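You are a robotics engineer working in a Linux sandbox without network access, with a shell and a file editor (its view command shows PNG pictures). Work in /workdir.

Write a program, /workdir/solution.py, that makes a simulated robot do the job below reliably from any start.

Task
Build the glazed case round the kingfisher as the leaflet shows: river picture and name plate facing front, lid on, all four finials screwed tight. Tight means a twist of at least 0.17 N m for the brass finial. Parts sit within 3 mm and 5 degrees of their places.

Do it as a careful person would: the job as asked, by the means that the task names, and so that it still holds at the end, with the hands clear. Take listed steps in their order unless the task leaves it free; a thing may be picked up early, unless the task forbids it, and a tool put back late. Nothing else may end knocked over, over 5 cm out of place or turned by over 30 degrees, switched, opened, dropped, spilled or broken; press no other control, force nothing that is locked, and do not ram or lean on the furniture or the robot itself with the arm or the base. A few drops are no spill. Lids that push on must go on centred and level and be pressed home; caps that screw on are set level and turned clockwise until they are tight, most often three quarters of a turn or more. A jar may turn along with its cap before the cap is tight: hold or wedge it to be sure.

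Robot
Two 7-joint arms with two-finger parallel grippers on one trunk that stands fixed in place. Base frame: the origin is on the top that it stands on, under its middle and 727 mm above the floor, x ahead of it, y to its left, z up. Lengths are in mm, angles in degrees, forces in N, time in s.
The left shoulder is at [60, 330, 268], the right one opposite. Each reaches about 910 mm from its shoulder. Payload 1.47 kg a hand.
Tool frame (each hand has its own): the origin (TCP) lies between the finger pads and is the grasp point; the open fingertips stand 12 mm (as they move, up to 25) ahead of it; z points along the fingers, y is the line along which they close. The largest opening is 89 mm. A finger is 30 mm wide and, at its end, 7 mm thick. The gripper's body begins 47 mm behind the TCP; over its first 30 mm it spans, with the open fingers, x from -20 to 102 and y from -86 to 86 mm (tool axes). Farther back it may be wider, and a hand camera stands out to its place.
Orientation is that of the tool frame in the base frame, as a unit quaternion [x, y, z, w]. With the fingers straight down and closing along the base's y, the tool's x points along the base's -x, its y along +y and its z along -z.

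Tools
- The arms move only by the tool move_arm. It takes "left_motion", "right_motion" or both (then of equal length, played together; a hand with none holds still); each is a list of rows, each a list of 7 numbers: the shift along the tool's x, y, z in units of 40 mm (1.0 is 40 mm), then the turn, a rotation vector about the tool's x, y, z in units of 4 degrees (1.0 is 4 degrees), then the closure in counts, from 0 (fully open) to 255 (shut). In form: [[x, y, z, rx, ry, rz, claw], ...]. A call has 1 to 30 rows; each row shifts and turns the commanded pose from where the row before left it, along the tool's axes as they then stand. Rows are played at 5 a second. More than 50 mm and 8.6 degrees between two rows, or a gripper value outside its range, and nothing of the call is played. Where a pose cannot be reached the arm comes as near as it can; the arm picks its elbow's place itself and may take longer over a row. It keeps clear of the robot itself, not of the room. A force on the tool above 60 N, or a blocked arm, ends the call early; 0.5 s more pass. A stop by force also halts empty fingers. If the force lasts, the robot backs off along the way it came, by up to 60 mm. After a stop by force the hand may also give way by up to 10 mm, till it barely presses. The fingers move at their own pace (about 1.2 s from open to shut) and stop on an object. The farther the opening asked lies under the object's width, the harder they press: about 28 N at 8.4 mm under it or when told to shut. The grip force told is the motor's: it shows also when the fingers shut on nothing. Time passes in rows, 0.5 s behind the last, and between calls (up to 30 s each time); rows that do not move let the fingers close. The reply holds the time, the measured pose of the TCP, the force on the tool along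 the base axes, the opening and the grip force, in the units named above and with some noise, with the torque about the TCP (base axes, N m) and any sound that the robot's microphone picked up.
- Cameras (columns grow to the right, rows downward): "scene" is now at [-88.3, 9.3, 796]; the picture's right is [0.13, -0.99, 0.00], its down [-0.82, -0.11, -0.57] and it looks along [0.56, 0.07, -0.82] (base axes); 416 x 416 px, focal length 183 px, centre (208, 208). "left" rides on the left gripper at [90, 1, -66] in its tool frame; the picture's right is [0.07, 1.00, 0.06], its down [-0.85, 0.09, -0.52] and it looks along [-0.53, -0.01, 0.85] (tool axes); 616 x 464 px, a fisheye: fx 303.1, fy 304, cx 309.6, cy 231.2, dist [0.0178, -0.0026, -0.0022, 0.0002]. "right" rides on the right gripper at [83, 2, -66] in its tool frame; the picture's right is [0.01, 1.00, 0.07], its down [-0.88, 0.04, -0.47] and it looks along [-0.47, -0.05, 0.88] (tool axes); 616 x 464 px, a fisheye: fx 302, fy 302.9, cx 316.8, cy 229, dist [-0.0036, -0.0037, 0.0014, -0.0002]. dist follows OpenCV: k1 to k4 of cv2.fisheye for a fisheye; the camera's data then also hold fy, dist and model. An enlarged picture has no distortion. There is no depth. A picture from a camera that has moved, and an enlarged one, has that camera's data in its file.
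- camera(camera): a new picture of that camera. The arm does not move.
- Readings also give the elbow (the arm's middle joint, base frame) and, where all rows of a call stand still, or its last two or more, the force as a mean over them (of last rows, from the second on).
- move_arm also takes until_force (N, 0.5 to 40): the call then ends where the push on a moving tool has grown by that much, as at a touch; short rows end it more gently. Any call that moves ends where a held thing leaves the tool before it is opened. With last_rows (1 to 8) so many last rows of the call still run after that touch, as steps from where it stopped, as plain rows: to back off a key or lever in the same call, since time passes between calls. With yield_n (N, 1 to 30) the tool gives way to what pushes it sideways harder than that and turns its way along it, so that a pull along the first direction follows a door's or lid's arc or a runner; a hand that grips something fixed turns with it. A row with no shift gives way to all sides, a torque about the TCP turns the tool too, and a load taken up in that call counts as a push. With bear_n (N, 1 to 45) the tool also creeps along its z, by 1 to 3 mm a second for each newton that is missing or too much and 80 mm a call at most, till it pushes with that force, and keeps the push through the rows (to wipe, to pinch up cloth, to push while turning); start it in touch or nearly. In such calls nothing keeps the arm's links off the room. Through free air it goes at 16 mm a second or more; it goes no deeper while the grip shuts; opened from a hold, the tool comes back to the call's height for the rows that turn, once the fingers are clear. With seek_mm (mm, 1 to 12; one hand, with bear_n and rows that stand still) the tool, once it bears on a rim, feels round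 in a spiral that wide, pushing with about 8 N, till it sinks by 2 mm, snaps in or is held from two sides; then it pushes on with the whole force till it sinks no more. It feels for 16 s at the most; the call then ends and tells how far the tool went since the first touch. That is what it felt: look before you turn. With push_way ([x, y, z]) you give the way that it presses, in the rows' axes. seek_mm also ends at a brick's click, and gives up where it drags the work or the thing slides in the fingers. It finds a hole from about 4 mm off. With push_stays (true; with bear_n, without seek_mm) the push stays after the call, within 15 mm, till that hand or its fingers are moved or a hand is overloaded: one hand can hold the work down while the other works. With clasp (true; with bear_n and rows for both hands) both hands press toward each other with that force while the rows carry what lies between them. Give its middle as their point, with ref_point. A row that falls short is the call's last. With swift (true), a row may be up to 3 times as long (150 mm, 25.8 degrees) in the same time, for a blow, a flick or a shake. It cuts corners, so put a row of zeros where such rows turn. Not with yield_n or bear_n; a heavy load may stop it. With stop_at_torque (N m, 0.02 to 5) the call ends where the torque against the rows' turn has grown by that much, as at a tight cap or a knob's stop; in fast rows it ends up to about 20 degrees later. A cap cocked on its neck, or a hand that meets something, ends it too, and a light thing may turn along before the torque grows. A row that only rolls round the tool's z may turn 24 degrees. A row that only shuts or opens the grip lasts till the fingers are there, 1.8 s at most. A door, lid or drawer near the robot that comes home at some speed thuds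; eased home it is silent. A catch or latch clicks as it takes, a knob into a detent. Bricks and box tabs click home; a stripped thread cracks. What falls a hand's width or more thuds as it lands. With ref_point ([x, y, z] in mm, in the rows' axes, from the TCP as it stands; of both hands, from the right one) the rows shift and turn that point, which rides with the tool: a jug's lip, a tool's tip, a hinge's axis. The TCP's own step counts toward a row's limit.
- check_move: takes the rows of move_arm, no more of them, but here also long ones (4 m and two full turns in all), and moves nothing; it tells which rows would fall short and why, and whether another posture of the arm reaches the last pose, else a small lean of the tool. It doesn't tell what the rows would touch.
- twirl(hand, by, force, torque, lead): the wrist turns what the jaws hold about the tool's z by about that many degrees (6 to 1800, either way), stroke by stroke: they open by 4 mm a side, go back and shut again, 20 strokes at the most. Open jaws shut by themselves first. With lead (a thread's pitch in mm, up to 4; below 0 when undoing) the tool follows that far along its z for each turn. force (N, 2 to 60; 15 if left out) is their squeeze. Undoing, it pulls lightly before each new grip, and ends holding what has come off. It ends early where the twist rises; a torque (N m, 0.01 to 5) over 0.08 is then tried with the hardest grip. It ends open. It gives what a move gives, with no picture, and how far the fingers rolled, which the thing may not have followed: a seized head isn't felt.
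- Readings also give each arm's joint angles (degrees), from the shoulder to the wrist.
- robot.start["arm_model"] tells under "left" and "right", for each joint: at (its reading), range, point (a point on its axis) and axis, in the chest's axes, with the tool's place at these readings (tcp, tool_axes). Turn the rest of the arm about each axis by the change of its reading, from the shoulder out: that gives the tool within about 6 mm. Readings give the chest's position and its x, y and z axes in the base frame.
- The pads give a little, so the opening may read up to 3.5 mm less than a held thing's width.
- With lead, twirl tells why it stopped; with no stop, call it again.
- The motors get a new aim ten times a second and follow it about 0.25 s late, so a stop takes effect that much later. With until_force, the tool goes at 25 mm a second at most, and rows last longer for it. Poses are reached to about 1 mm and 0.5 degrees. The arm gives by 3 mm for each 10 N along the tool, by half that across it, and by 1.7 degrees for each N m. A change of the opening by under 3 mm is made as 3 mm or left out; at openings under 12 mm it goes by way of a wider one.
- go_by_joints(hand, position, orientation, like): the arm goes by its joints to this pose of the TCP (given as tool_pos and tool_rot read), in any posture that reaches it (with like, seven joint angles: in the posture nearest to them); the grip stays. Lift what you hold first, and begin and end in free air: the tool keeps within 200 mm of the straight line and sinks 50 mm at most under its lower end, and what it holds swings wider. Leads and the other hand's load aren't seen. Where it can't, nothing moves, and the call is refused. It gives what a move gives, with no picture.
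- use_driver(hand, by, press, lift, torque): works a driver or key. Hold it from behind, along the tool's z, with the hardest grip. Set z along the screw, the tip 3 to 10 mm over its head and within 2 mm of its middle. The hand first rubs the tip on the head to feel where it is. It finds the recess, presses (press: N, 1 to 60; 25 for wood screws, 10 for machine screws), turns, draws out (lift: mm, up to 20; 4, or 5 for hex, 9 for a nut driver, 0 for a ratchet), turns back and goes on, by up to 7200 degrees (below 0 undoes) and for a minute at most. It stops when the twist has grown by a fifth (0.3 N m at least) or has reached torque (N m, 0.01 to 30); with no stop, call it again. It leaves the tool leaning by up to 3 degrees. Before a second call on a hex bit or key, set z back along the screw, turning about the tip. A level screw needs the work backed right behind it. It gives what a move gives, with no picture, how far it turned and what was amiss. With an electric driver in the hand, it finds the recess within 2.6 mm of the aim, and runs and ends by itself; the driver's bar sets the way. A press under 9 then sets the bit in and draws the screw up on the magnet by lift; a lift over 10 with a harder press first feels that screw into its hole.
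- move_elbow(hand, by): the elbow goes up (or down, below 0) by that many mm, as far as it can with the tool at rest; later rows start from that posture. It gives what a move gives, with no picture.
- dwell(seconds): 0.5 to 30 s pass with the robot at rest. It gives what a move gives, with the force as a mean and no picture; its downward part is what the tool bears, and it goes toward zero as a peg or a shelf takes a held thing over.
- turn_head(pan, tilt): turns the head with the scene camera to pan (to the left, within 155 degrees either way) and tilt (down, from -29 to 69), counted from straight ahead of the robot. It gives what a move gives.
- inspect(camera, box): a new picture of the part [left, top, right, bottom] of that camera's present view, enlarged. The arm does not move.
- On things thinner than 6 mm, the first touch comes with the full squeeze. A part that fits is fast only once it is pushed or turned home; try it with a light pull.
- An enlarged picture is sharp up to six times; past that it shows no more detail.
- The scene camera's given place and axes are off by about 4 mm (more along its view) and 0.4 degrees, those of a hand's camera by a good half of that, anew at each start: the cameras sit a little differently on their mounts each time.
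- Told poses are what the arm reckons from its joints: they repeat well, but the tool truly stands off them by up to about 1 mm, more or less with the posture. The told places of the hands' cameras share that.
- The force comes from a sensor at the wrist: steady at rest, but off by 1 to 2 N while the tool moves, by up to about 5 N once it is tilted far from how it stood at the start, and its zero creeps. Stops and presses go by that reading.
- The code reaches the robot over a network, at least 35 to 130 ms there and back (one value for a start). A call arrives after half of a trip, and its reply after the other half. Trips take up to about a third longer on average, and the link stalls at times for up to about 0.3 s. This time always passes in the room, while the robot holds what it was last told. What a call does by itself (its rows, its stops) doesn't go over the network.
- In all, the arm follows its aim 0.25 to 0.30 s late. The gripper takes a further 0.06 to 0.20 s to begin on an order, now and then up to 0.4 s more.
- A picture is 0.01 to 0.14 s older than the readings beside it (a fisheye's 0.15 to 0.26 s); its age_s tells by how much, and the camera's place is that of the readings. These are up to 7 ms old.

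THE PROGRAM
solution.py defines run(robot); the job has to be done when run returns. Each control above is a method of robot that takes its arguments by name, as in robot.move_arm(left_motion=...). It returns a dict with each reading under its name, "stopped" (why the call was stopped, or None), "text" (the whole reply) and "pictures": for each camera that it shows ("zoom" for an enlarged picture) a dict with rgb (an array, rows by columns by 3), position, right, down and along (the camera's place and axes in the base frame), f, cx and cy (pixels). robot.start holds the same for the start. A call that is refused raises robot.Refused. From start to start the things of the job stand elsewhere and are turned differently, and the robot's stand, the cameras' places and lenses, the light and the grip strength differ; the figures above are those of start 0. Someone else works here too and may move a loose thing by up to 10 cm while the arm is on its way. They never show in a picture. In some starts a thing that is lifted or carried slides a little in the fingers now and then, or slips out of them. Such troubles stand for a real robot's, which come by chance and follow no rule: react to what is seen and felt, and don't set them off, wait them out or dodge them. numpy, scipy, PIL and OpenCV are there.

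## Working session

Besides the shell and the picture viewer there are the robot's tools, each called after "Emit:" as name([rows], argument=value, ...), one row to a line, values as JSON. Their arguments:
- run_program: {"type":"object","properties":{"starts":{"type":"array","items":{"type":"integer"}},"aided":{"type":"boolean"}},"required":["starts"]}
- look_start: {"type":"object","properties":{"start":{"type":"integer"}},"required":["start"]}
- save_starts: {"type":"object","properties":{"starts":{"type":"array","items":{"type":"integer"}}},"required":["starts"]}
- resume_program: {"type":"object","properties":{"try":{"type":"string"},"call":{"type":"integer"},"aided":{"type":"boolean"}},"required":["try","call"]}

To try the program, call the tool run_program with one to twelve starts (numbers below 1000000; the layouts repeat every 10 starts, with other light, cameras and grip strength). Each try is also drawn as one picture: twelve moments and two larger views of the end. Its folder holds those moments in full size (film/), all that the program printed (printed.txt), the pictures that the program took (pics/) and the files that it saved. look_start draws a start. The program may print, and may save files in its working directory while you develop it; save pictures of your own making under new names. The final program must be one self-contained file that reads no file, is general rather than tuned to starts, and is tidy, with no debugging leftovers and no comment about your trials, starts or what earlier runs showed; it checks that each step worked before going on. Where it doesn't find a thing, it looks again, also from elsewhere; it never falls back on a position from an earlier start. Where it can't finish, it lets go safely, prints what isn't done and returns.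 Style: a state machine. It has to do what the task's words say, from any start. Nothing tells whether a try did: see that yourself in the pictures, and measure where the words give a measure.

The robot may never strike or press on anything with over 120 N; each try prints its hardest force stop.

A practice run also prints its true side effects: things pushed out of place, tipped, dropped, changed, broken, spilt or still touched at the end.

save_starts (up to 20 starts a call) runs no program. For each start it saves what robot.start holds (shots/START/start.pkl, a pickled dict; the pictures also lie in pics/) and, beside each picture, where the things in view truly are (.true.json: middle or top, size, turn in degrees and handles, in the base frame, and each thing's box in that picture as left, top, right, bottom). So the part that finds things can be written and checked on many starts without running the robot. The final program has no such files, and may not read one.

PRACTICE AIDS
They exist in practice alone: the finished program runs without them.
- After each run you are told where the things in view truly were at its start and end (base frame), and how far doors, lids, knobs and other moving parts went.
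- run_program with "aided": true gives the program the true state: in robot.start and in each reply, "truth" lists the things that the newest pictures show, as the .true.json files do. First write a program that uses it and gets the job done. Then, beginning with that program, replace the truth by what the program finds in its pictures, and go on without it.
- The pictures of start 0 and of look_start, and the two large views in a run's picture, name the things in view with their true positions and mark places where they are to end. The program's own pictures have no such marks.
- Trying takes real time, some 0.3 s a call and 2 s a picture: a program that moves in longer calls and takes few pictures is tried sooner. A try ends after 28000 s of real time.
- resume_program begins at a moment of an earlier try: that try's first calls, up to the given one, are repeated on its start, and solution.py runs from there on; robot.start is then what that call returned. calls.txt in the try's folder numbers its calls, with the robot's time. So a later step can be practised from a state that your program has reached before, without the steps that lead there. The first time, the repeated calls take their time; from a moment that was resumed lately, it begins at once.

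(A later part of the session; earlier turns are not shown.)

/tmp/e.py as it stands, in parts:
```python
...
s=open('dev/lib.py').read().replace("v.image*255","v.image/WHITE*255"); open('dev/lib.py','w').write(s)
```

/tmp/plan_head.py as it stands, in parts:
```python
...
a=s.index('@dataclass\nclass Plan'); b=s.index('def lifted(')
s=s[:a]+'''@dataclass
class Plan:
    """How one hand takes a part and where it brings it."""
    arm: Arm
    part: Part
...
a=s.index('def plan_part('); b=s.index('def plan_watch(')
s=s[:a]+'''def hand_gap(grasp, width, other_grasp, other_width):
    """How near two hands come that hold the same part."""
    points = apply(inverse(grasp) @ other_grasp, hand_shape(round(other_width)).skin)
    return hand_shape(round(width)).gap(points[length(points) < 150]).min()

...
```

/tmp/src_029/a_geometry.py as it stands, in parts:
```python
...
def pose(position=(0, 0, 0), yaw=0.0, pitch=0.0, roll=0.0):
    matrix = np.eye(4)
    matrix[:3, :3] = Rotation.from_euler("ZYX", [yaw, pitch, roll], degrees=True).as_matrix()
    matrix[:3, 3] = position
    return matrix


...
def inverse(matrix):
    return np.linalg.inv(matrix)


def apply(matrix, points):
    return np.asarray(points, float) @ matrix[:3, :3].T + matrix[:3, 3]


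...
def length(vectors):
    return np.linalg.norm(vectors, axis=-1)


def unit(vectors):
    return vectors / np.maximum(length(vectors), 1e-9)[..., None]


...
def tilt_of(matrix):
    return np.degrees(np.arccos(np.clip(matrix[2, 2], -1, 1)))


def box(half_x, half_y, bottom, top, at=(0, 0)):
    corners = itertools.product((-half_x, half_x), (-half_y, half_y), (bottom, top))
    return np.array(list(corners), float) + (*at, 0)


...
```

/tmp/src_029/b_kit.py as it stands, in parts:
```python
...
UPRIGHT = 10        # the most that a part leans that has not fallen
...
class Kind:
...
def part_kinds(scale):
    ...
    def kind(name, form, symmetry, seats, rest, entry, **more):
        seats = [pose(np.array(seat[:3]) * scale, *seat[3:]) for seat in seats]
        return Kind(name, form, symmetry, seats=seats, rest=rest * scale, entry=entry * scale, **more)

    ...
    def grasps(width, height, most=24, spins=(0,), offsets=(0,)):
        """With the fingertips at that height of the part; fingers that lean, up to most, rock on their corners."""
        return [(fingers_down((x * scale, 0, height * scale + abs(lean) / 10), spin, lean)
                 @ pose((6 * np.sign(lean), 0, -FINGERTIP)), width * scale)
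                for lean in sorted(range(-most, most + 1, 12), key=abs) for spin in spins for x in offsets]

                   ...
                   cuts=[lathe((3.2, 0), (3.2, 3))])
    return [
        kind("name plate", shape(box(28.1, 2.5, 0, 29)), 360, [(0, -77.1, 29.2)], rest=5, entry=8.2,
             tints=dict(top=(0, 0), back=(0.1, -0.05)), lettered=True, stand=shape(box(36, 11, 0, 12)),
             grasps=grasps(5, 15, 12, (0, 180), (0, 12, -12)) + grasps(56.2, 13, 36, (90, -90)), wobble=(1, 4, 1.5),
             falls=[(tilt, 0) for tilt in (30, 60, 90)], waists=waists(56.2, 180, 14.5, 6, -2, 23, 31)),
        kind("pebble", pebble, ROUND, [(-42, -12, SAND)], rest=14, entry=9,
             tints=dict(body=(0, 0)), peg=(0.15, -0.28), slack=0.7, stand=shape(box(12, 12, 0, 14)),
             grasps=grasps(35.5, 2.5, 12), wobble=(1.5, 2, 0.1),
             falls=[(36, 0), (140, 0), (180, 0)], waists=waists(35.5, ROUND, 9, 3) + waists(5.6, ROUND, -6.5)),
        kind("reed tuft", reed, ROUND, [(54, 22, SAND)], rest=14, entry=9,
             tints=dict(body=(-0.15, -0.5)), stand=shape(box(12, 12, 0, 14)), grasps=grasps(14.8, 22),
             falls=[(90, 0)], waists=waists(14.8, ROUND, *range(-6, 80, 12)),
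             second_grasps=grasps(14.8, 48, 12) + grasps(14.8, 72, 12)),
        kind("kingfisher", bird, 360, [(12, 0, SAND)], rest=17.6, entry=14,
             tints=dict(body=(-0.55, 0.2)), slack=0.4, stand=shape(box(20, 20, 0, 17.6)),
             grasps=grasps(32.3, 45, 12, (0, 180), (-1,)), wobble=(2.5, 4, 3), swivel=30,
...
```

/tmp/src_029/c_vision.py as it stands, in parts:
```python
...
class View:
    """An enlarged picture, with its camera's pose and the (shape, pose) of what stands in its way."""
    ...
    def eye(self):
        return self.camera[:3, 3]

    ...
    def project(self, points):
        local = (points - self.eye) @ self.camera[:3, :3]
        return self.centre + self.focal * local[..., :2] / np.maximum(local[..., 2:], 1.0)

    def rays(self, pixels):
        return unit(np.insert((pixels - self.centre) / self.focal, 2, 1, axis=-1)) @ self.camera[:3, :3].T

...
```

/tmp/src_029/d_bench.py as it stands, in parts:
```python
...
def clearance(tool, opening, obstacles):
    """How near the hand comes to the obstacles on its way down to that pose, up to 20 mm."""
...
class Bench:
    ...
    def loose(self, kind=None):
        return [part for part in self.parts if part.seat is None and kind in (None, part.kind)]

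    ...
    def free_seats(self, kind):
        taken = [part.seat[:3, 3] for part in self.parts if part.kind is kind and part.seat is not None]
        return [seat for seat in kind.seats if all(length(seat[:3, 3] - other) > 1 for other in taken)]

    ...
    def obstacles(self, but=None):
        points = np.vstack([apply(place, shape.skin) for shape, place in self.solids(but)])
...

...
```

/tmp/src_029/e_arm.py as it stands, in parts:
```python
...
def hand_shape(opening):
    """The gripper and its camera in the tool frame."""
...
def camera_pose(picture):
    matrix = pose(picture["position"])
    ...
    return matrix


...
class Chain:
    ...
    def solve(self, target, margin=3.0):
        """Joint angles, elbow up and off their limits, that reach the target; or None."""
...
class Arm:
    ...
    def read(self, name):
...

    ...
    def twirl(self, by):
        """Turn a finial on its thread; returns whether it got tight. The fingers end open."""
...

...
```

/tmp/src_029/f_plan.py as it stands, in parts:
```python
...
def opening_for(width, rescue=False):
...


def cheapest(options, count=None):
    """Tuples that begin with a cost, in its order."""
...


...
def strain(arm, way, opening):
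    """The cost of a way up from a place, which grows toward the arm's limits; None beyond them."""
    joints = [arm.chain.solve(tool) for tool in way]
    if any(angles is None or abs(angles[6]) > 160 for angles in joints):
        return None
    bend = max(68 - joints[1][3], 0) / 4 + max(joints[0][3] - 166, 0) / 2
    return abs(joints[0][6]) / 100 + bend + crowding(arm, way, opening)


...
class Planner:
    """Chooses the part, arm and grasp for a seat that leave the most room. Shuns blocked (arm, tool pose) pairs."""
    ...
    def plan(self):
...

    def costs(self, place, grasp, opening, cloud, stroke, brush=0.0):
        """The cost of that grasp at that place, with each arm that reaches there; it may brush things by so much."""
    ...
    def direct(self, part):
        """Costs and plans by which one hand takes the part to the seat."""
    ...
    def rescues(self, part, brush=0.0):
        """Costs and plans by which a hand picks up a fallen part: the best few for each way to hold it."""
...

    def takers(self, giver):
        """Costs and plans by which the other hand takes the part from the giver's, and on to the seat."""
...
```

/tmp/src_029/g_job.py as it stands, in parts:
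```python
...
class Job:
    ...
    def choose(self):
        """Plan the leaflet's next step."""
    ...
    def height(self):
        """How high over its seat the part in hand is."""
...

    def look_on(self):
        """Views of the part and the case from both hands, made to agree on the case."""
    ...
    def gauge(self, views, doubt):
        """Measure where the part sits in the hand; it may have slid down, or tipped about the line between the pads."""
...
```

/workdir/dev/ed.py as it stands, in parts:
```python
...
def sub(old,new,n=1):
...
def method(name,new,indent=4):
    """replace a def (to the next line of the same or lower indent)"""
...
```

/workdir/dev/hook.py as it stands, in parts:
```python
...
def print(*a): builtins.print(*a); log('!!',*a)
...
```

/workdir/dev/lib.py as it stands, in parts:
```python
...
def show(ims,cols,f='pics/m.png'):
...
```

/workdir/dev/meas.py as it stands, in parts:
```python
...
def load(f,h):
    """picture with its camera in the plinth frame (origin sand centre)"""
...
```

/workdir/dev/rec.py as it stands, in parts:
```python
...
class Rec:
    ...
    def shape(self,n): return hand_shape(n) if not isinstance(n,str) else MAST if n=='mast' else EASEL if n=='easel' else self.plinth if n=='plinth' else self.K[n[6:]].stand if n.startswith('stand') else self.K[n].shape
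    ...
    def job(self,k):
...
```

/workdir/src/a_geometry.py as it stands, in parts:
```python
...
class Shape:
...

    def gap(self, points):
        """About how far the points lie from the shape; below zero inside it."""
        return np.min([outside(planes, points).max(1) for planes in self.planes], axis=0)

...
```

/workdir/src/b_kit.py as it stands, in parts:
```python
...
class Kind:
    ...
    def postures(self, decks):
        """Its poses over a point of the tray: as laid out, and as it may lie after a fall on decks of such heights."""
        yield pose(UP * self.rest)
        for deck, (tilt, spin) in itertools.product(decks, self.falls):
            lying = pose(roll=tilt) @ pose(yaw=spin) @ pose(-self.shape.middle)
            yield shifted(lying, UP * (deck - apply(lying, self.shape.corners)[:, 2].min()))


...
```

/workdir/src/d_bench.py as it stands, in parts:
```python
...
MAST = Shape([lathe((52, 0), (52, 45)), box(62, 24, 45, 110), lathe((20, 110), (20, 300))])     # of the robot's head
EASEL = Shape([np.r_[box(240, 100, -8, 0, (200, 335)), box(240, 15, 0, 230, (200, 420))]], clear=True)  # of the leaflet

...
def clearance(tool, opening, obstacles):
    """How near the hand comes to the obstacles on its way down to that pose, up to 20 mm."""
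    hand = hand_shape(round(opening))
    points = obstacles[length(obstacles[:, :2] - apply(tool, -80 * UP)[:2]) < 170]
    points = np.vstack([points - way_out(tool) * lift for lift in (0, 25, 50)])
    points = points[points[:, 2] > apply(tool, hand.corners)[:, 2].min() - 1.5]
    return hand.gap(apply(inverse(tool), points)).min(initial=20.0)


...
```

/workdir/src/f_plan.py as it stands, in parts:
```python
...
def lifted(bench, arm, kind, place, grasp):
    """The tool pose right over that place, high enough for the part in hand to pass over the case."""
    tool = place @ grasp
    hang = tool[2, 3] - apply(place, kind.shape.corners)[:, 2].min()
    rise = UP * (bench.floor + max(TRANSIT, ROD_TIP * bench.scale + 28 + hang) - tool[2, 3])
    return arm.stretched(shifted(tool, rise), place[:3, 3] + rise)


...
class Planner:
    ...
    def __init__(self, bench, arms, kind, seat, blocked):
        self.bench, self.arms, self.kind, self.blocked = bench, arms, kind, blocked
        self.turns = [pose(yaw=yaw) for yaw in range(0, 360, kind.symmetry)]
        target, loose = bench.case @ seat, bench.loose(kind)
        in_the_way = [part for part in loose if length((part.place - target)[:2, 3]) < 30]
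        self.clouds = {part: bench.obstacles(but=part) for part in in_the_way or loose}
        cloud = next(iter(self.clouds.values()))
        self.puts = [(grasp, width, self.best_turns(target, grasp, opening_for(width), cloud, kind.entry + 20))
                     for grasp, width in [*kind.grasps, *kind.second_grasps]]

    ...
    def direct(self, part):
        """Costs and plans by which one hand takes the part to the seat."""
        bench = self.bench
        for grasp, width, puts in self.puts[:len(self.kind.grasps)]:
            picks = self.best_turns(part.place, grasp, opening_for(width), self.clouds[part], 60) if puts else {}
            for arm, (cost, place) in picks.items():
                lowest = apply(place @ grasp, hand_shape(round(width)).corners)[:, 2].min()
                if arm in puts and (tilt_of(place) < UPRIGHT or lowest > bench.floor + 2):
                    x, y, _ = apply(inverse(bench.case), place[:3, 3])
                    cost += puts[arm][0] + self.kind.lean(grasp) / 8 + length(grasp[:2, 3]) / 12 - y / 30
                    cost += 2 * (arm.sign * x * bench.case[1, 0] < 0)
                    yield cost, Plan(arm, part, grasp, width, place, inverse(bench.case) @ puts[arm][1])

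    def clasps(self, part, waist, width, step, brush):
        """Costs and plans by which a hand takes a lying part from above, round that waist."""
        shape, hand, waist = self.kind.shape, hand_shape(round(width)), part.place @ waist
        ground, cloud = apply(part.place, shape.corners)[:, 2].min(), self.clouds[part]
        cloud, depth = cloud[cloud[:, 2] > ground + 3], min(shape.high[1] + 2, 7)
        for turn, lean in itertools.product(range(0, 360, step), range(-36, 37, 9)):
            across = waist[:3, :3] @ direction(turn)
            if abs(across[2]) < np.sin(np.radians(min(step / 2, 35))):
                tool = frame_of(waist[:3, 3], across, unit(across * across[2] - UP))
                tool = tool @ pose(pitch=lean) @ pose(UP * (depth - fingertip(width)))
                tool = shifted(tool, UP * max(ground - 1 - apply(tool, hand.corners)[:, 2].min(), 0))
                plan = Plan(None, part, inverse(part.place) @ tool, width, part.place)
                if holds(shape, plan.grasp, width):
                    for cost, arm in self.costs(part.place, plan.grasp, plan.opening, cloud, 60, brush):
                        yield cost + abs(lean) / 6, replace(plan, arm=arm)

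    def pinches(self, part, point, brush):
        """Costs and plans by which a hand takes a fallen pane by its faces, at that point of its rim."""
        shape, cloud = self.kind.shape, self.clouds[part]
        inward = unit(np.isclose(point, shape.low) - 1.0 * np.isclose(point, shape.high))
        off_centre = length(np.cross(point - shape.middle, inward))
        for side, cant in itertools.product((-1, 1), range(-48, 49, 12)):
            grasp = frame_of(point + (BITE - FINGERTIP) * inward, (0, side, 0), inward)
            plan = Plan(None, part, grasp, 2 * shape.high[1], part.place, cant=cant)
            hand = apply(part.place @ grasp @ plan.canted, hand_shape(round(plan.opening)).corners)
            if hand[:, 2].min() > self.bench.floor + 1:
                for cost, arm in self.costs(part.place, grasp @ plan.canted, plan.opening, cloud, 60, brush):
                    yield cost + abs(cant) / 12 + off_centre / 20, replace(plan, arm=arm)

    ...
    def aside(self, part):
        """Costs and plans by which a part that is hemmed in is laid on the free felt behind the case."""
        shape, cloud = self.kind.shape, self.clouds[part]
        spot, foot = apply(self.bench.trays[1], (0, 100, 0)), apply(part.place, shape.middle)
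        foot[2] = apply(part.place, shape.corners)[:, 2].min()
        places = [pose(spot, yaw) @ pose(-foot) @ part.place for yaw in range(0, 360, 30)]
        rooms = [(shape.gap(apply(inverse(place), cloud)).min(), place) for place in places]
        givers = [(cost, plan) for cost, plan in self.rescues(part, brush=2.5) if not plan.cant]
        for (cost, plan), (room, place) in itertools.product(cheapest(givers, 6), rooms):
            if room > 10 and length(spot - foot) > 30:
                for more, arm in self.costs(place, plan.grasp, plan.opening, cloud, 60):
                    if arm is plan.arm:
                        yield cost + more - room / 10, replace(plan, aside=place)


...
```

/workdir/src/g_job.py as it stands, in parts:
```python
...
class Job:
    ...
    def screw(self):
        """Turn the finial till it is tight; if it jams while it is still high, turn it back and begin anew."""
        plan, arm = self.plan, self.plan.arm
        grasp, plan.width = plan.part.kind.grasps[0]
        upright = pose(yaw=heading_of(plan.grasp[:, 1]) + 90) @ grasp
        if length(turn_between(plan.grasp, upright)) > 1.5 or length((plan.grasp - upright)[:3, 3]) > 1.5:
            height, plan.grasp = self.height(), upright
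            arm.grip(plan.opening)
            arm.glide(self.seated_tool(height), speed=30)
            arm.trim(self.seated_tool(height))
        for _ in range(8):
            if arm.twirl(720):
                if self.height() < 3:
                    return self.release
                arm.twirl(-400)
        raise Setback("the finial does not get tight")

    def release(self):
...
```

Emit:
resume_program(try="029_start112", call=197, aided=true)

```text
start 112: the program ran to its end; ended at 226 s after 16 calls; force stops 0; side effects: none; picture: runs/032_start112/film.png
truly, at the start (base frame, mm): case plinth middle [535.0, -4.0, 88.0], turned 54.0 degrees; grooved pillar middle [451.0, -179.0, 64.0], turned -118.0 degrees; grooved pillar middle [418.0, -217.0, 64.0], turned 58.0 degrees; grooved pillar middle [422.0, -136.0, 64.0], turned 148.0 degrees; grooved pillar middle [386.0, -184.0, 64.0], turned 119.0 degrees; painted backdrop middle [343.0, -106.0, 66.0], turned 54.0 degrees; narrow pane middle [257.0, -222.0, 66.0], turned 54.0 degrees; narrow pane middle [317.0, -266.0, 66.0], turned 54.0 degrees; wide pane middle [264.0, -94.0, 66.0], turned 54.0 degrees; kingfisher middle [684.0, 100.0, 63.0], turned 54.0 degrees; reed tuft middle [736.0, 171.0, 53.0], turned 17.0 degrees; river pebble middle [775.0, 224.0, 20.0], turned 2.0 degrees; kingfisher name plate middle [385.0, -311.0, 19.0], turned -126.0 degrees; case lid middle [581.0, 275.0, 24.0], turned 54.0 degrees; brass finial middle [628.0, 126.0, 14.0], turned -109.0 degrees; brass finial middle [659.0, 172.0, 14.0], turned -97.0 degrees
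truly, at the end (base frame, mm): case plinth middle [535.0, -4.0, 88.0], turned 54.0 degrees; grooved pillar middle [451.0, -179.0, 64.0], turned -118.0 degrees; grooved pillar middle [418.0, -217.0, 64.0], turned 58.0 degrees; grooved pillar middle [422.0, -136.0, 64.0], turned 148.0 degrees; grooved pillar middle [386.0, -184.0, 64.0], turned 119.0 degrees; painted backdrop middle [343.0, -106.0, 66.0], turned 54.0 degrees; narrow pane middle [257.0, -222.0, 66.0], turned 54.0 degrees; narrow pane middle [317.0, -266.0, 66.0], turned 54.0 degrees; wide pane middle [264.0, -94.0, 66.0], turned 54.0 degrees; kingfisher middle [684.0, 100.0, 63.0], turned 54.0 degrees; reed tuft middle [736.0, 171.0, 53.0], turned 17.0 degrees; river pebble middle [775.0, 224.0, 20.0], turned 2.0 degrees; kingfisher name plate middle [586.0, -42.0, 42.0], turned 53.0 degrees; case lid middle [581.0, 275.0, 24.0], turned 54.0 degrees; brass finial middle [628.0, 126.0, 14.0], turned -109.0 degrees; brass finial middle [659.0, 172.0, 14.0], turned -97.0 degrees
[775.0, 224.1, 291.4] [11.9, 44.5, -1.8, 47.0, -7.4, 74.1, 45.6]
[774.7, 224.4, 121.3] [12.3, 46.4, -2.8, 71.7, -8.6, 47.8, 49.3] None
[272.9, 63.7, 303.7] None
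[125.4, 63.3, 322.3] None
[335.7, 166.1, 344.5] None
```

```bash
cd /workdir && python - <<'E'
exec(open('dev/lib.py').read())
O=pickle.load(open('runs/032_start112/shoulder.pkl','rb'))
show([cv2.resize(np.uint8(p['rgb']),(560,560)) for p,_ in O],2)
E
```

```text
(no output)
```

View /workdir/pics/m.png

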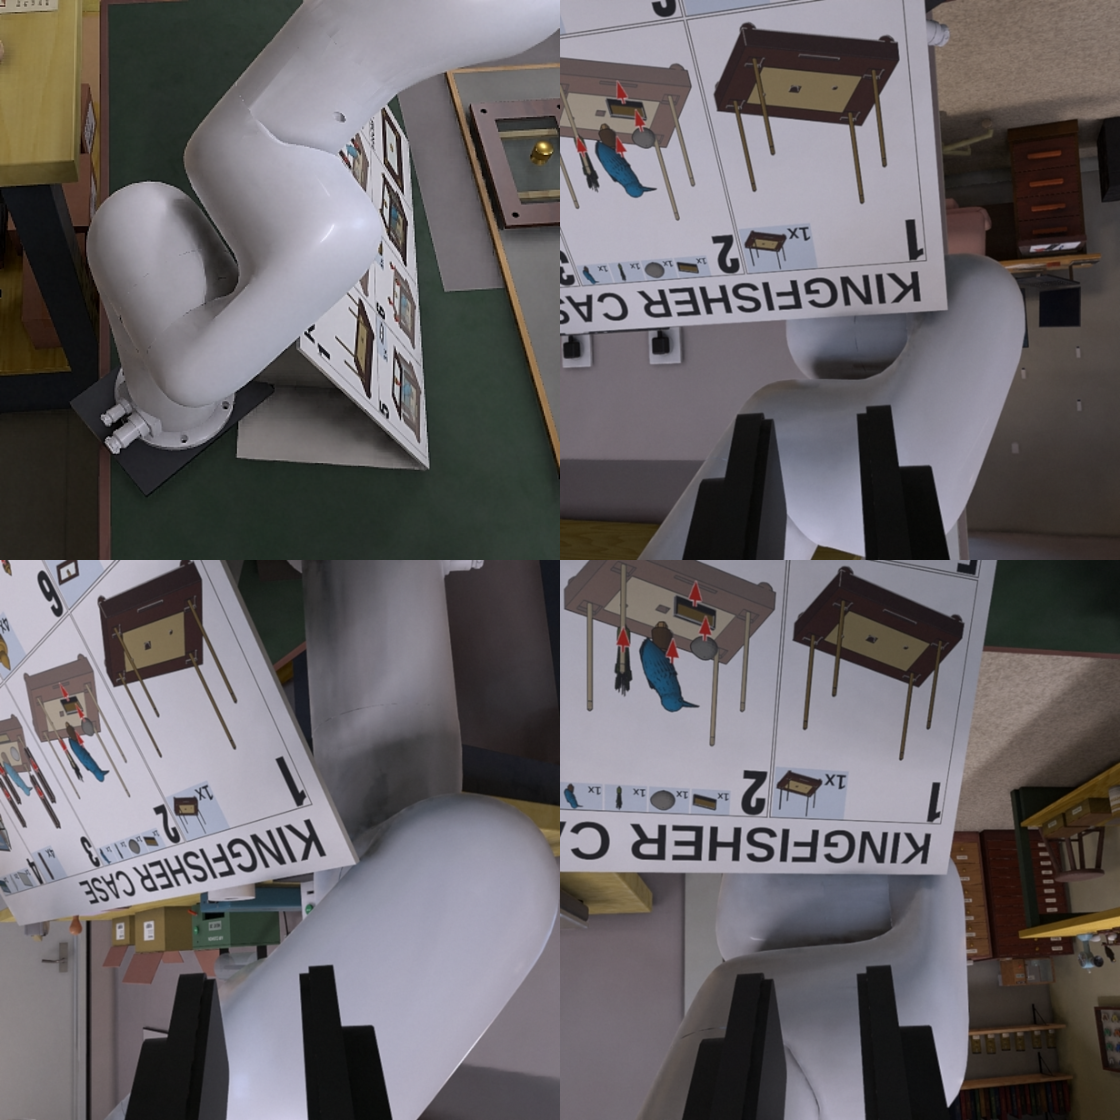

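```bash
cd /workdir && python - <<'E'
exec(open('dev/rec.py').read())
O=pickle.load(open('runs/032_start112/shoulder.pkl','rb'))
V=[View(p,camera_pose(p)) for p,_ in O]
def tri(px):
    A=0;b=0;L=[]
    for i,p in px.items():
        v=V[i]; d=v.rays(np.array(p,float)*v.size[0]/560); M=np.eye(3)-np.outer(d,d); A=A+M;b=b+M@v.eye; L.append((M,v.eye))
    x=np.linalg.solve(A,b); return x,[round(length(M@(x-e)),1) for M,e in L]
print(tri({1:(387,310),2:(357,304),3:(387,314)}))
print(tri({0:(299,343),1:(387,310),2:(357,304),3:(387,314)}))
print(pickle.load(open('dev/leaflets.pkl','rb'))[1])
R=Rec('029_start112'); m=R.start['arm_model']['left']
for k in m: print(k,m[k])
E
grep -l leaflets dev/*.py
```

```text
(array([ 96.8 , 210.01, 260.47]), [np.float64(0.1), np.float64(0.1), np.float64(0.2)])
(array([ 96.81, 209.41, 260.36]), [np.float64(1.1), np.float64(0.4), np.float64(0.1), np.float64(0.6)])
[366.35 284.91  46.71  33.71 226.75 251.06]
at [8.0, -16.1, -34.81, 99.0, -9.15, 94.2, 153.54]
range [[-175.0, 175.0], [-116.0, 118.0], [-175.0, 175.0], [-3.0, 181.0], [-175.0, 175.0], [-95.0, 178.0], [-175.0, 175.0]]
point [[60.0, 330.0, 0.0], [60.0, 330.0, 0.0], [-20.4, 341.3, 281.5], [24.7, 365.2, 293.5], [320.0, 525.7, 395.4], [320.0, 525.7, 395.4], [388.2, 559.6, 298.5]]
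axis [[0.0, 0.0, -1.0], [0.1391, 0.9903, 0.0], [0.2745, -0.0386, -0.9608], [-0.4288, 0.8894, -0.1582], [-0.893, -0.4438, -0.0746], [-0.4451, 0.8955, 0.0004], [-0.0011, -0.001, 1.0]]
slides [False, False, False, False, False, False, False]
tcp [388.3, 559.8, 148.7]
tool_axes [[-1.0, 0.0006, -0.0011], [0.0006, 1.0, 0.001], [0.0011, 0.001, -1.0]]
```

```bash
cd /workdir && cat > dev/joints_test.py <<'E'
exec(open('dev/rec.py').read())
for name in ['028_start100','028_start101','029_start102','029_start112','028_start103','028_start105','028_start116','029_start107','028_start108','029_start119']:
    R=Rec(name); out=[]
    for k,S in enumerate(R.snaps):
        if S['state']=='insert' and S['plan'] and S['plan'][0]=='left':
            J=R.job(k); p=J.plan; a=p.arm
            j=a.chain.solve(p.home@p.grasp); j2=a.chain.solve(J.bench.case@p.seat@p.grasp)
            if j is not None and max(j[1],j2[1])>33: out.append('%s(%.0f,%.0f|%.0f,%.0f)'%(p.part.kind.name[:3],j[0],j[1],j2[0],j2[1]))
    B=J.bench; print(name[-3:],'base',apply(inverse(B.case),[0,0,0]).round(),'Lsh',apply(inverse(B.case),[60,330,0])[:2].round(),' '.join(out))
E
python dev/joints_test.py; python - <<'E'
exec(open('/workdir/dev/rec.py').read())
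O=pickle.load(open('runs/032_start112/shoulder.pkl','rb'))
V=[View(p,camera_pose(p)) for p,_ in O]
N=[unit(np.cross(*V[i].rays(np.array(p,float)*V[i].size[0]/560))) for i,p in {1:[(387,310),(0,331)],2:[(357,304),(15,361)],3:[(387,314),(0,313)],0:[(299,343),(385,103)]}.items()]
print(np.linalg.svd(N)[1:])
E
```

```text
100 base [-310.  416.   -2.] Lsh [  0. 544.] peb(10,54|34,28) ree(10,51|36,26) kin(19,39|36,23) fin(10,48|25,26) fin(10,37|40,28)
101 base [-358.  265.   -3.] Lsh [-113.  494.] peb(16,55|41,22) ree(15,41|43,18) kin(28,37|43,15) fin(10,54|30,6) fin(15,47|33,22) fin(20,38|50,17) fin(22,44|50,8)
102 base [-312.  428.   -2.] Lsh [-10. 573.] peb(10,58|36,33) ree(11,43|38,30) kin(23,46|38,28) fin(10,52|26,13) fin(15,42|28,32) fin(18,47|39,36)
112 base [-314.  426.   -2.] Lsh [-13. 574.] peb(10,58|36,34) ree(12,42|38,30)
103 base [-365.  265.    0.] Lsh [-109.  482.] peb(13,54|39,21) ree(12,40|40,16) kin(25,36|40,13) fin(15,39|27,4) fin(10,48|48,15) fin(12,47|47,-4)
105 base [-338.  274.   -5.] Lsh [-57. 458.] peb(10,47|38,15) fin(10,36|25,-6)
116 base [-329.  285.   -2.] Lsh [-69. 497.] peb(17,51|42,22) ree(12,51|44,18) kin(29,35|44,15) fin(10,39|31,4) fin(17,39|34,19) fin(21,39|50,17) fin(23,40|50,8)
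107 base [-341.  282.   -4.] Lsh [-68. 477.] ree(10,49|41,14) fin(14,34|30,17) fin(10,35|47,14)
108 base [-323.  331.   -2.] Lsh [-39. 511.] nam(71,51|37,31) peb(12,47|39,23) ree(10,51|42,20) kin(25,34|41,17) fin(12,39|31,20) fin(10,47|47,21) fin(19,37|47,11)
119 base [-246.  485.   -1.] Lsh [ 89. 505.] peb(10,43|25,24) ree(10,53|28,22) pil(40,36|15,20) fin(10,52|30,22)
(array([1.74, 0.99, 0.05]), array([[ 0.12, -0.17, -0.98],
       [ 0.48, -0.85,  0.21],
       [-0.87, -0.49, -0.03]]))
```

```bash
cd /workdir && cat dev/ed.py dev/plan_test.py; python - <<'E'
exec(open('dev/ed.py').read())
import inspect
sub('src/f_plan.py','''    """The cost of a way up from a place, which grows toward the arm's limits; None beyond them."""
''','''    """The cost of a way up from a place; None beyond the arm's limits.

    It grows toward these, and as the upper arm sinks toward the leaflet that stands under it.
    """
''')
sub('src/f_plan.py','''max(joints[0][3] - 166, 0) / 2
''','''max(joints[0][3] - 166, 0) / 2 + max(joints[0][1] - 47, 0)
''')
sub('src/b_kit.py','grasps=grasps(35.5, 2.5, 12)','grasps=grasps(35.5, 2.5)')
E
cat > dev/joints_test2.py <<'E'
exec(open('dev/rec.py').read())
for name in ['028_start100','028_start101','029_start102','029_start112','028_start103','028_start105','028_start116','029_start107','028_start108','029_start119']:
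    R=Rec(name); out=[]
    for k,S in enumerate(R.snaps):
        if S['state']=='choose':
            J=R.job(k); B=J.bench
            kind=next((kd for kd in B.kinds if B.free_seats(kd)),None)
            if kind is None or kind.name not in('pebble','reed tuft','finial'): continue
            try: J.choose()
            except Setback as e: out.append('none'); continue
            p=J.plan; a=p.arm
            if p.seat is None: continue
            j=a.chain.solve(p.home@p.grasp)
            if j[1]>40: out.append('%s %s(%.0f,%.0f lean %.0f room %.0f %.0f)'%(a.side[0],p.part.kind.name[:3],j[0],j[1],180-tilt_of(p.grasp),*[clearance(P@p.grasp,p.opening,B.obstacles(p.part)) for P in(p.home,B.case@p.seat)]))
    print(name[-3:],' '.join(out),flush=True)
E
time python dev/joints_test2.py
```

```text
import glob
def sub(old,new,n=1):
    hits=[f for f in sorted(glob.glob('/workdir/src/*.py'))+['/workdir/dev/hook.py'] if old in open(f).read()]
    assert len(hits)==1,(hits,old)
    s=open(hits[0]).read(); assert s.count(old)==n,(s.count(old),old)
    open(hits[0],'w').write(s.replace(old,new))
def method(name,new,indent=4):
    """replace a def (to the next line of the same or lower indent)"""
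    import re
    pat=re.compile(r'^%sdef %s\(.*?\n(?=\n+ {0,%d}\S|\n*\Z)'%(' '*indent,name,indent),re.S|re.M)
    hits=[f for f in sorted(glob.glob('/workdir/src/*.py')) if pat.search(open(f).read())]
    assert len(hits)==1,(hits,name)
    s=open(hits[0]).read(); assert len(pat.findall(s))==1,name
    open(hits[0],'w').write(pat.sub(lambda m:new.lstrip('\n'),s))
exec(open('dev/rec.py').read())
for n in runs(*sys.argv[1:]):
    R=Rec(n); J=R.job(0); B=J.bench; ps=B.parts; B.parts=[]; B.stands=[(MAST,pose()),(EASEL,B.case)]; print(n)
    for p in ps: B.add(p)
    while True:
        try:
            if J.choose()!=J.approach: break
        except Setback as e: print('FAIL %s'%e); break
        p=J.plan; a=p.arm; a.aim=shifted(p.home@p.grasp,25*UP); t0=time.time(); w=low_way(B,p); t0=time.time()-t0; C=B.obstacles(p.part); S=p.part.kind.shape
        W=[a.aim]+w; room=min([min(clearance(T,p.width,C),S.gap(apply(p.grasp@inverse(T),C)).min()) for A,Z in zip(W,W[1:]) if length((A-Z)[:2,3])>1 for T in np.linspace(A,Z,15)],default=99)
        print(' %-4s %s%2.0f'%(p.part.kind.name[:3],a.side[0],180-tilt_of(p.grasp)),*['(%.0f %.0f %.0f)'%(*(inverse(B.case)@T@inverse(p.grasp))[:2,3],apply(inverse(B.case)@T@inverse(p.grasp),S.corners)[:,2].min()) for T in W],'>',p.seat[:2,3].round(),'room %.0f %.1fs'%(room,t0),flush=True)
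        p.part.seat=p.seat; p.part.place=B.case@p.seat
100 l peb(10,53 lean 12 room 17 17) l ree(10,51 lean 24 room 19 12) l fin(10,48 lean 0 room 20 15)
101 l peb(16,55 lean 12 room 14 18) l ree(15,41 lean 24 room 20 13) l fin(11,53 lean 0 room 20 15) l fin(15,47 lean 0 room 20 15) l fin(23,42 lean 12 room 19 15)
102 l peb(11,58 lean 12 room 16 17) l ree(11,43 lean 24 room 19 12) l fin(10,53 lean 0 room 20 15) l fin(15,43 lean 0 room 15 15) l fin(11,50 lean 0 room 20 15) l fin(18,48 lean 12 room 16 15)
112 l peb(11,58 lean 12 room 16 17) l ree(12,42 lean 24 room 20 12)
103 l peb(13,53 lean 12 room 13 19) l ree(12,40 lean 24 room 20 13) l fin(10,47 lean 0 room 15 15) l fin(12,46 lean 0 room 20 15)
105 l peb(10,47 lean 12 room 19 17)
116 l peb(17,50 lean 12 room 16 17) l ree(12,51 lean 24 room 18 12) l fin(11,45 lean 0 room 20 15)
Still running in the background as job /tmp/bash_jobs.1000/c3e04883ea61 (pid 28169).Traceback (most recent call last):
  File "<stdin>", line 3, in <module>
  File "<string>", line 4, in sub
AssertionError: ([], 'src/f_plan.py')
```

```bash
cd /workdir && cat /tmp/bash_jobs.1000/c3e04883ea61/stdout | tail -4; kill -- -$(cat /tmp/bash_jobs.1000/c3e04883ea61/pid) 2>/dev/null; diff -r src /tmp/src_029 && echo same; ps aux --sort=-%cpu | head -4 | cut -c1-150
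```

```text
116 l peb(17,50 lean 12 room 16 17) l ree(12,51 lean 24 room 18 12) l fin(11,45 lean 0 room 20 15)
107 l peb(10,51 lean 12 room 20 17) none none none r peb(73,42 lean 0 room 20 3) l ree(10,49 lean 24 room 20 12) l fin(10,44 lean 0 room 16 15) l fin(10,48 lean 0 room 20 15)
108 l peb(13,47 lean 12 room 16 18) l ree(10,51 lean 24 room 20 12) l fin(10,44 lean 0 room 20 15) l fin(10,45 lean 0 room 20 15)
119 l peb(10,42 lean 12 room 18 17) l ree(10,52 lean 24 room 20 12) l fin(10,53 lean 0 room 20 15)
same
USER       PID %CPU %MEM    VSZ   RSS TTY      STAT START   TIME COMMAND
root         1  0.6  0.3  66896 14888 ?        S<Ll Jan04   6:41 /process_api --firecracker-init --addr 0.0.0.0:2024 --max-ws-buffer-size 32768 --bloc
root     25964  0.4  0.0      0     0 ?        I    00:49   0:45 [kdamond.0]
```

```bash
cd /workdir && python - <<'E'
exec(open('dev/ed.py').read())
sub('''    """The cost of a way up from a place, which grows toward the arm's limits; None beyond them."""
''','''    """The cost of a way up from a place; None beyond the arm's limits.

    It grows toward these, and as the upper arm sinks toward the leaflet that stands under it.
    """
''')
sub('''max(joints[0][3] - 166, 0) / 2
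''','''max(joints[0][3] - 166, 0) / 2 + max(joints[0][1] - 47, 0)
''')
sub('grasps=grasps(35.5, 2.5, 12)','grasps=grasps(35.5, 2.5)')
E
sed -i "s/^for name in \[.*\]:/for name in sys.argv[1:]:/" dev/joints_test2.py
(timeout 560 python dev/joints_test2.py 029_start102 028_start100 028_start116 & timeout 560 python dev/joints_test2.py 029_start112 028_start101 029_start119; wait)
```

```text
112 l peb(10,51 lean 24 room 13 19) l ree(12,42 lean 24 room 20 12)
101 l peb(10,53 lean 24 room 16 19) l ree(15,41 lean 24 room 20 13) l fin(15,47 lean 0 room 18 15) l fin(15,47 lean 0 room 20 15) l fin(23,42 lean 12 room 19 15)
102 l peb(10,51 lean 24 room 13 18) l ree(11,43 lean 24 room 19 12) l fin(10,45 lean 12 room 20 15) l fin(15,43 lean 0 room 15 15) l fin(10,43 lean 12 room 15 15) l fin(17,47 lean 12 room 14 15)
119 l peb(10,42 lean 12 room 18 17) l ree(10,45 lean 24 room 20 12)
100 l peb(10,46 lean 24 room 16 19)
116 l peb(10,48 lean 24 room 16 18) l fin(11,45 lean 0 room 20 15)
```

```bash
cd /workdir && grep -n -B32 -A22 "does not get tight" runs/029_start106/log.txt | grep -v "fit[0-9]" | cut -c1-260
```

```text
777-ALIGN finial #1119 t 1567 real 3188
782-    #1125 l move P [-78.8 -50.6 222.1] F [-0.1 -0.6  0.6] w 22.7  
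787-    #1130 l move P [-78.  -49.8 204.1] F [-0.4 -0.8  0.1] w 22.7 6 
788-INSERT finial #1130 t 1575 real 3205
789-    #1131 l move P [-78.4 -49.9 204.2] F [-0.1 -0.4 -0.1] w 22.7  
790-    #1132 l move P [-78.6 -50.1 198.9] F [-0.2 -0.5 -0.2] w 22.7 4 stopped in row 5 (left hand): touch
791-  height 8.0
792-SCREW finial #1132 t 1578 real 3209
793-    #1133 l move P [-78.4 -50.  200.2] F [-0.3 -0.4  0.1] w 35.3  
794-    #1134 l move P [-78.7 -48.4 199.2] F [ 0.  -0.4  0.3] w 35.3  
795-    #1135 l twir P [-78.7 -49.  196.9] F [-0.1 -0.5  0.1] w 35.3  fingers rolled: 720.0
796-    #1136 l twir P [-78.9 -48.6 195.4] F [-0.4 -0.5  0.3] w 35.3  fingers rolled: 720.0
797-    #1137 l twir P [-78.3 -48.2 193.6] F [-0.2 -0.5  0.1] w 35.3  fingers rolled: 659.0 | stopped: the twist at the wrist rose to the torque asked for
798-    #1138 l twir P [-79.  -47.9 194.5] F [-0.3 -0.4  0.2] w 36.4  fingers rolled: -400.0
799-    #1139 l twir P [-79.7 -48.3 194.1] F [-0.1 -0.2  0.2] w 35.3  fingers rolled: 387.0 | stopped: the twist at the wrist rose to the torque asked for
800-    #1140 l twir P [-80.  -47.9 194.9] F [ 0.  -0.3  0.3] w 36.4  fingers rolled: -400.0
801-    #1141 l twir P [-79.8 -47.6 194.6] F [-0.3 -0.2  0.2] w 35.3  fingers rolled: 382.0 | stopped: the twist at the wrist rose to the torque asked for
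802-    #1142 l twir P [-79.9 -47.7 196.2] F [-0.3 -0.2  0.2] w 35.3  fingers rolled: -400.0
803-    #1143 l twir P [-79.5 -48.5 195.7] F [-0.2 -0.1  0. ] w 34.7  fingers rolled: 339.0 | stopped: the twist at the wrist rose to the torque asked for
804-    #1144 l twir P [-80.1 -48.4 196.5] F [-0.2  0.1  0.1] w 36.4  fingers rolled: -400.0
805-    #1145 l twir P [-79.8 -48.3 196.1] F [-0.4  0.   0.2] w 34.7  fingers rolled: 383.0 | stopped: the twist at the wrist rose to the torque asked for
806-    #1146 l twir P [-80.  -48.5 196.5] F [-0.3 -0.3  0.2] w 36.4  fingers rolled: -400.0
807-    #1147 l twir P [-80.2 -48.6 196. ] F [-0.2  0.   0.3] w 35.3  fingers rolled: 415.0 | stopped: the twist at the wrist rose to the torque asked for
808-    #1148 l twir P [-79.9 -48.9 197.4] F [-0.4 -0.2  0.3] w 35.3  fingers rolled: -400.0
809:!! screw: the finial does not get tight
810-RECOVER finial #1148 t 2067 real 4273
811-    #1149 l move P [-79.9 -48.5 217.8] F [-0.1 -0.2  0.1] w 35.3  
812-WAKE  #1149 t 2068 real 4274
813-    #1150 l move P [-79.7 -48.8 317.9] F [-0.3 -0.5  0.1] w 35.3  
814-SURVEY  #1153 t 2074 real 4279
815-   [('fin', 155, -11, 0, 0), ('fin', -79, -48, 164, 0)]
816-CHOOSE  #1300 t 2175 real 4510
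817-  plan right finial lean 0 room 15.4 15.3 [-79.  -48.3 163.2] 
818-APPROACH finial #1300 t 2175 real 4513
819-    #1301 r move P [-312.  -307.9  375.8] F [ 0.2  0.7 -0.8] w 36.1  
821-    #1305 r move P [-79.2 -47.2 232.6] F [-0.3  0.7 -0.8] w 36.1  
823-    #1308 r move P [-79.  -47.  232.6] F [-0.3  0.7 -0.8] w 36.1  
824-PICK finial #1308 t 2214 real 4542
825-    #1309 r move P [-79.3 -48.2 191.1] F [-0.5  0.5 -0.4] w 36.1 6 
826-    #1310 r move P [-78.9 -47.  191.4] F [ 0.   0.5 -0.3] w 36.1  
827-    #1311 r move P [-79.5 -47.9 191.3] F [ 0.1  0.5 -0.5] w 36.1  
828-    #1312 r move P [-79.5 -47.6 191.3] F [-0.6  1.  -0.5] w 23.5  
829-  height 1.1
830-SCREW finial #1312 t 2219 real 4548
831-    #1313 r twir P [-78.9 -48.4 188.6] F [-0.3  0.9 -0.9] w 35.6  fingers rolled: 391.0 | stopped: the twist at the wrist rose to the torque asked for
```

```bash
cd /workdir && python - <<'E'
exec(open('dev/ed.py').read())
sub('''            if arm.twirl(720):
                if self.height() < 3:
''','''            if arm.twirl(720):
                if self.height() > 2:
                    plan.part.place = arm.tool @ inverse(plan.grasp)
                    self.gauge(self.look_on(), 1.0)
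                if self.height() < 2:
''')
E
grep -n -A135 "plan left pebble" runs/029_start107/log.txt | grep -v "fit[0-9]" | grep -v "#[0-9]* [lr] move.*[0-9] *$" | sed -E "s/\[\('lid'.*(\('peb'[^)]*\)).*/ \1/" | cut -c1-200 | head -90; python - <<'E'
exec(open('/workdir/dev/rec.py').read())
R=Rec('029_start107'); C=R.snaps[0]['case']
for c,t in R.truth:
    if 'pebble' in t['name']: print(c,apply(inverse(C),t['centre']).round(),t.get('tilt'))
for k,S in enumerate(R.snaps[:14]): print(k,S['state'],S['call'],[(apply(inverse(C),P[:3,3]).round(),round(tilt_of(P))) for n,P,s in S['parts'] if n=='pebble'])
E
```

```text
58:  plan left pebble lean 12 room 20.0 17.0 [-38.9 -11.1  35.2] 
59-APPROACH pebble #193 t 197 real 298
65-PICK pebble #202 t 215 real 314
68-LIFT pebble #204 t 219 real 318
74-CARRY pebble #209 t 227 real 330
76-ALIGN pebble #213 t 234 real 338
81-    #219 l move P [-40.4 -11.7 171.4] F [-0.1  0.1  0.2] w 0.0  heard: thud | stopped in row 5 (left hand): the held thing left the tool; the commanded pose is now the measured one
82-!! align: the part slipped out of the fingers
83-RECOVER pebble #219 t 239 real 351
85-WAKE  #220 t 240 real 353
87-SURVEY  #224 t 247 real 361
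88-    ('peb', -36, 6, 43, 36)
89-CHOOSE  #371 t 341 real 622
90:  plan left pebble lean 999 room 0 0 ASIDE
91-APPROACH pebble #371 t 341 real 625
97-PICK pebble #379 t 379 real 658
100-LIFT pebble #381 t 383 real 662
102-LAY_ASIDE pebble #382 t 384 real 665
107-WAKE  #387 t 394 real 679
109-SURVEY  #389 t 398 real 683
110-    ('peb', -1, 133, 7, 43)
111-CHOOSE  #536 t 501 real 946
112-!! choose: no hand can take the pebble to its place
113-RECOVER  #536 t 501 real 952
114-WAKE  #536 t 501 real 952
115-SURVEY  #536 t 501 real 952
116-    ('peb', -1, 133, 7, 40)
117-CHOOSE  #683 t 630 real 1192
118-!! choose: no hand can take the pebble to its place
119-RECOVER  #683 t 630 real 1200
120-WAKE  #683 t 630 real 1200
121-SURVEY  #683 t 630 real 1200
122-    ('peb', 0, 134, 8, 38)
123-CHOOSE  #830 t 741 real 1465
124-!! choose: no hand can take the pebble to its place
125-RECOVER  #830 t 741 real 1481
126-WAKE  #830 t 741 real 1481
127-SURVEY  #830 t 741 real 1481
128-    ('peb', 0, 134, 8, 38)
129-CHOOSE  #977 t 857 real 1759
130-  plan right pebble lean 0 room 20.0 3.2 [-38.9 -11.1  35.2] 
131-APPROACH pebble #977 t 857 real 1774
137-PICK pebble #985 t 880 real 1792
140-LIFT pebble #987 t 883 real 1795
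143-CARRY pebble #989 t 886 real 1800
145-ALIGN pebble #992 t 892 real 1808
156-INSERT pebble #1003 t 901 real 1829
158-    #1005 r move P [-38.3 -11.   62.8] F [-0.4  0.3  0.6] w 32.4 4 stopped in row 7 (right hand): touch
159-PRESS pebble #1005 t 904 real 1834
160-  height 0.3
161-RELEASE pebble #1005 t 904 real 1834
165-VERIFY pebble #1008 t 908 real 1838
171-CHOOSE  #1012 t 909 real 1845
172-  plan left reed tuft lean 24 room 20.0 11.5 [50.  20.4 35.2] 
173-APPROACH reed tuft #1012 t 909 real 1878
179-PICK reed tuft #1021 t 931 real 1895
182-LIFT reed tuft #1023 t 936 real 1900
188-CARRY reed tuft #1028 t 943 real 1910
190-ALIGN reed tuft #1032 t 952 real 1922
201-INSERT reed tuft #1043 t 961 real 1942
203-    #1045 l move P [46.  19.  82.6] F [-0.4 -0.4  0.1] w 13.2 4 stopped in row 7 (left hand): touch
204-PRESS reed tuft #1045 t 964 real 1946
205-  height -0.2
206-RELEASE reed tuft #1045 t 964 real 1946
210-VERIFY reed tuft #1048 t 968 real 1951
216-CHOOSE  #1052 t 970 real 1955
217-  plan left kingfisher lean 12 room 20.0 15.2 [11.1 -0.  35.2] 
218-APPROACH kingfisher #1052 t 970 real 1957
224-PICK kingfisher #1061 t 984 real 1968
0 choose 147 [(array([325., -65.,  12.]), 0)]
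1 insert 180 [(array([325., -65.,  12.]), 0)]
2 choose 193 [(array([325., -65.,  12.]), 0)]
3 recover 219 [(array([-39., -12., 262.]), 2)]
4 choose 371 [(array([-36.,   6.,  43.]), 36)]
5 choose 536 [(array([ -1., 133.,   7.]), 43)]
6 recover 536 [(array([ -1., 133.,   7.]), 43)]
7 choose 683 [(array([ -1., 134.,   7.]), 40)]
8 recover 683 [(array([ -1., 134.,   7.]), 40)]
9 choose 830 [(array([ -0., 134.,   8.]), 38)]
10 recover 830 [(array([ -0., 134.,   8.]), 38)]
11 choose 977 [(array([  0., 134.,   8.]), 38)]
12 insert 1003 [(array([-39., -11.,  66.]), 0)]
13 choose 1012 [(array([-39., -11.,  34.]), 0)]
```

```bash
cd /workdir && timeout 570 python - <<'E'
exec(open('/workdir/dev/rec.py').read())
R=Rec('029_start107')
for k in (4,5,7,9,11):
    J=R.job(k); B=J.bench; kind=B.kinds[1]; t0=time.time()
    P=Planner(B,J.arms,kind,kind.seats[0],[]); part=B.loose(kind)[0]
    D=cheapest(P.direct(part)); 
    print(k,'axis',(inverse(B.case)@part.place)[:3,2],'direct',[(round(c),p.arm.side[0],round(180-tilt_of(p.grasp)),round(180-tilt_of(p.home@p.grasp))) for c,p in D],round(time.time()-t0))
    if k==5:
        G=P.rescues(part); print(' rescues',len(G),[(round(c),p.arm.side[0],round(p.width),round(180-tilt_of(p.grasp)),len(list(P.takers(p)))) for c,p in G])
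E
```

```text
4 axis [0.02 0.59 0.81] direct [(18, 'r', 24, 19), (20, 'l', 24, 19), (45, 'r', 24, 19)] 2
5 axis [0.02 0.68 0.73] direct [] 2
 rescues 16 [(3, 'l', 33, 43, 0), (3, 'l', 33, 43, 0), (4, 'r', 33, 43, 0), (4, 'r', 33, 43, 0), (4, 'r', 33, 43, 0), (4, 'r', 33, 43, 0), (4, 'l', 33, 52, 0), (4, 'l', 33, 34, 0), (3, 'l', 33, 43, 0), (3, 'l', 33, 43, 0), (4, 'r', 33, 43, 0), (4, 'r', 33, 43, 0), (4, 'r', 33, 43, 0), (4, 'r', 33, 43, 0), (4, 'l', 33, 34, 0), (5, 'l', 33, 52, 0)]
7 axis [-0.01  0.64  0.77] direct [(8, 'l', 24, 18)] 3
9 axis [-0.02  0.62  0.78] direct [(8, 'l', 24, 17)] 3
11 axis [-0.04  0.61  0.79] direct [(17, 'r', 0, 38)] 3
```

```bash
cd /workdir && python - <<'E'
exec(open('dev/ed.py').read())
method('best_turns','''
    def best_turns(self, place, grasp, width, *details):
        """For each arm that reaches there: the cost and the best of the part's like poses."""
        places = [place @ turn for turn in self.turns]
        if tilt_of(place) > UPRIGHT:
            hand, ground = hand_shape(round(width)), self.kind.shape.bottom(place)
            places = [turned for turned in places if hand.bottom(turned @ grasp) > ground + 2]
        options = cheapest((cost, arm, turned) for turned in places
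                           for cost, arm in self.costs(turned, grasp, opening_for(width), *details))
        return {arm: (cost, turned) for cost, arm, turned in reversed(options)}
''')
sub('self.best_turns(target, grasp, opening_for(width), cloud','self.best_turns(target, grasp, width, cloud')
sub('self.best_turns(part.place, grasp, opening_for(width), self','self.best_turns(part.place, grasp, width, self')
sub('''                lowest = apply(place @ grasp, hand_shape(round(width)).corners)[:, 2].min()
                if arm in puts and (tilt_of(place) < UPRIGHT or lowest > bench.floor + 2):
''','''                if arm in puts:
''')
sub('''    def gap(self, points):
''','''    def bottom(self, place):
        """The height of its lowest point in that pose."""
        return apply(place, self.corners)[:, 2].min()

    def gap(self, points):
''')
sub("deck - apply(lying, self.shape.corners)[:, 2].min()","deck - self.shape.bottom(lying)")
sub("apply(tool, hand.corners)[:, 2].min() - 1.5","hand.bottom(tool) - 1.5")
sub("tool[2, 3] - apply(place, kind.shape.corners)[:, 2].min()","tool[2, 3] - kind.shape.bottom(place)")
sub("apply(part.place, shape.corners)[:, 2].min(), self.clouds[part]","shape.bottom(part.place), self.clouds[part]")
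sub("ground - 1 - apply(tool, hand.corners)[:, 2].min()","ground - 1 - hand.bottom(tool)")
sub("foot[2] = apply(part.place, shape.corners)[:, 2].min()","foot[2] = shape.bottom(part.place)")
sub('''            hand = apply(part.place @ grasp @ plan.canted, hand_shape(round(plan.opening)).corners)
            if hand[:, 2].min() > self.bench.floor + 1:
''','''            if hand_shape(round(plan.opening)).bottom(part.place @ grasp @ plan.canted) > self.bench.floor + 1:
''')
sub("box(240, 15, 0, 230, (200, 420))","box(240, 15, 0, 260, (200, 440))")
E
timeout 570 python - <<'E'
exec(open('/workdir/dev/rec.py').read())
R=Rec('029_start107')
for k in (4,5,7,9,11):
    J=R.job(k); B=J.bench; kind=B.kinds[1]; t0=time.time()
    P=Planner(B,J.arms,kind,kind.seats[0],[]); part=B.loose(kind)[0]
    D=cheapest(P.direct(part)); 
    print(k,'direct',[(round(c),p.arm.side[0],round(180-tilt_of(p.grasp)),round(180-tilt_of(p.home@p.grasp))) for c,p in D],round(time.time()-t0))
R=Rec('029_start112'); print(apply(inverse(R.snaps[0]['case']),[(96.8,210,260.5),(366,261,0)]))
E
python - <<'E'
exec(open('/workdir/dev/rec.py').read())
# top-down rectified scene pictures in the case frame, to see the table's extent
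ims=[]
for name in ['028_start100','028_start101','029_start112','028_start103','028_start105','028_start116','029_start107','028_start108','029_start119']:
    R=Rec(name); p=R.start['pictures']['scene']; v=View(p,camera_pose(p)); C=R.snaps[0]['case']
    X,Y=np.meshgrid(np.arange(-900,900,4.),np.arange(800,-400,-4.)); G=apply(C,np.dstack([X,Y,0*X-8]))
    im=cv2.remap(np.uint8(p['rgb']),np.float32(v.project(G)),None,cv2.INTER_LINEAR)
    for x in range(-800,801,200):
        for y in range(-200,601,200): cv2.circle(im,(int((x+900)/4),int((800-y)/4)),2,(255,255,0) if x or y else (255,0,0),-1)
    ims.append(im)
show(ims,3)
E
```

```text
4 direct [(18, 'r', 24, 19), (20, 'l', 24, 19), (45, 'r', 24, 19)] 1
5 direct [(6, 'r', 24, 21), (8, 'l', 24, 21), (48, 'r', 24, 21)] 1
7 direct [(6, 'r', 24, 20), (7, 'r', 12, 28), (8, 'l', 24, 18), (13, 'l', 12, 28), (38, 'r', 24, 16)] 1
9 direct [(6, 'r', 24, 18), (7, 'r', 12, 26), (8, 'l', 24, 17), (13, 'l', 12, 26), (15, 'r', 0, 38), (35, 'r', 24, 20)] 1
11 direct [(6, 'l', 24, 15), (8, 'r', 24, 17), (9, 'r', 12, 26), (11, 'l', 12, 26), (17, 'r', 0, 38), (37, 'r', 24, 17)] 1
[[-88.41 473.02 258.98]
 [112.73 286.97  -1.52]]
```

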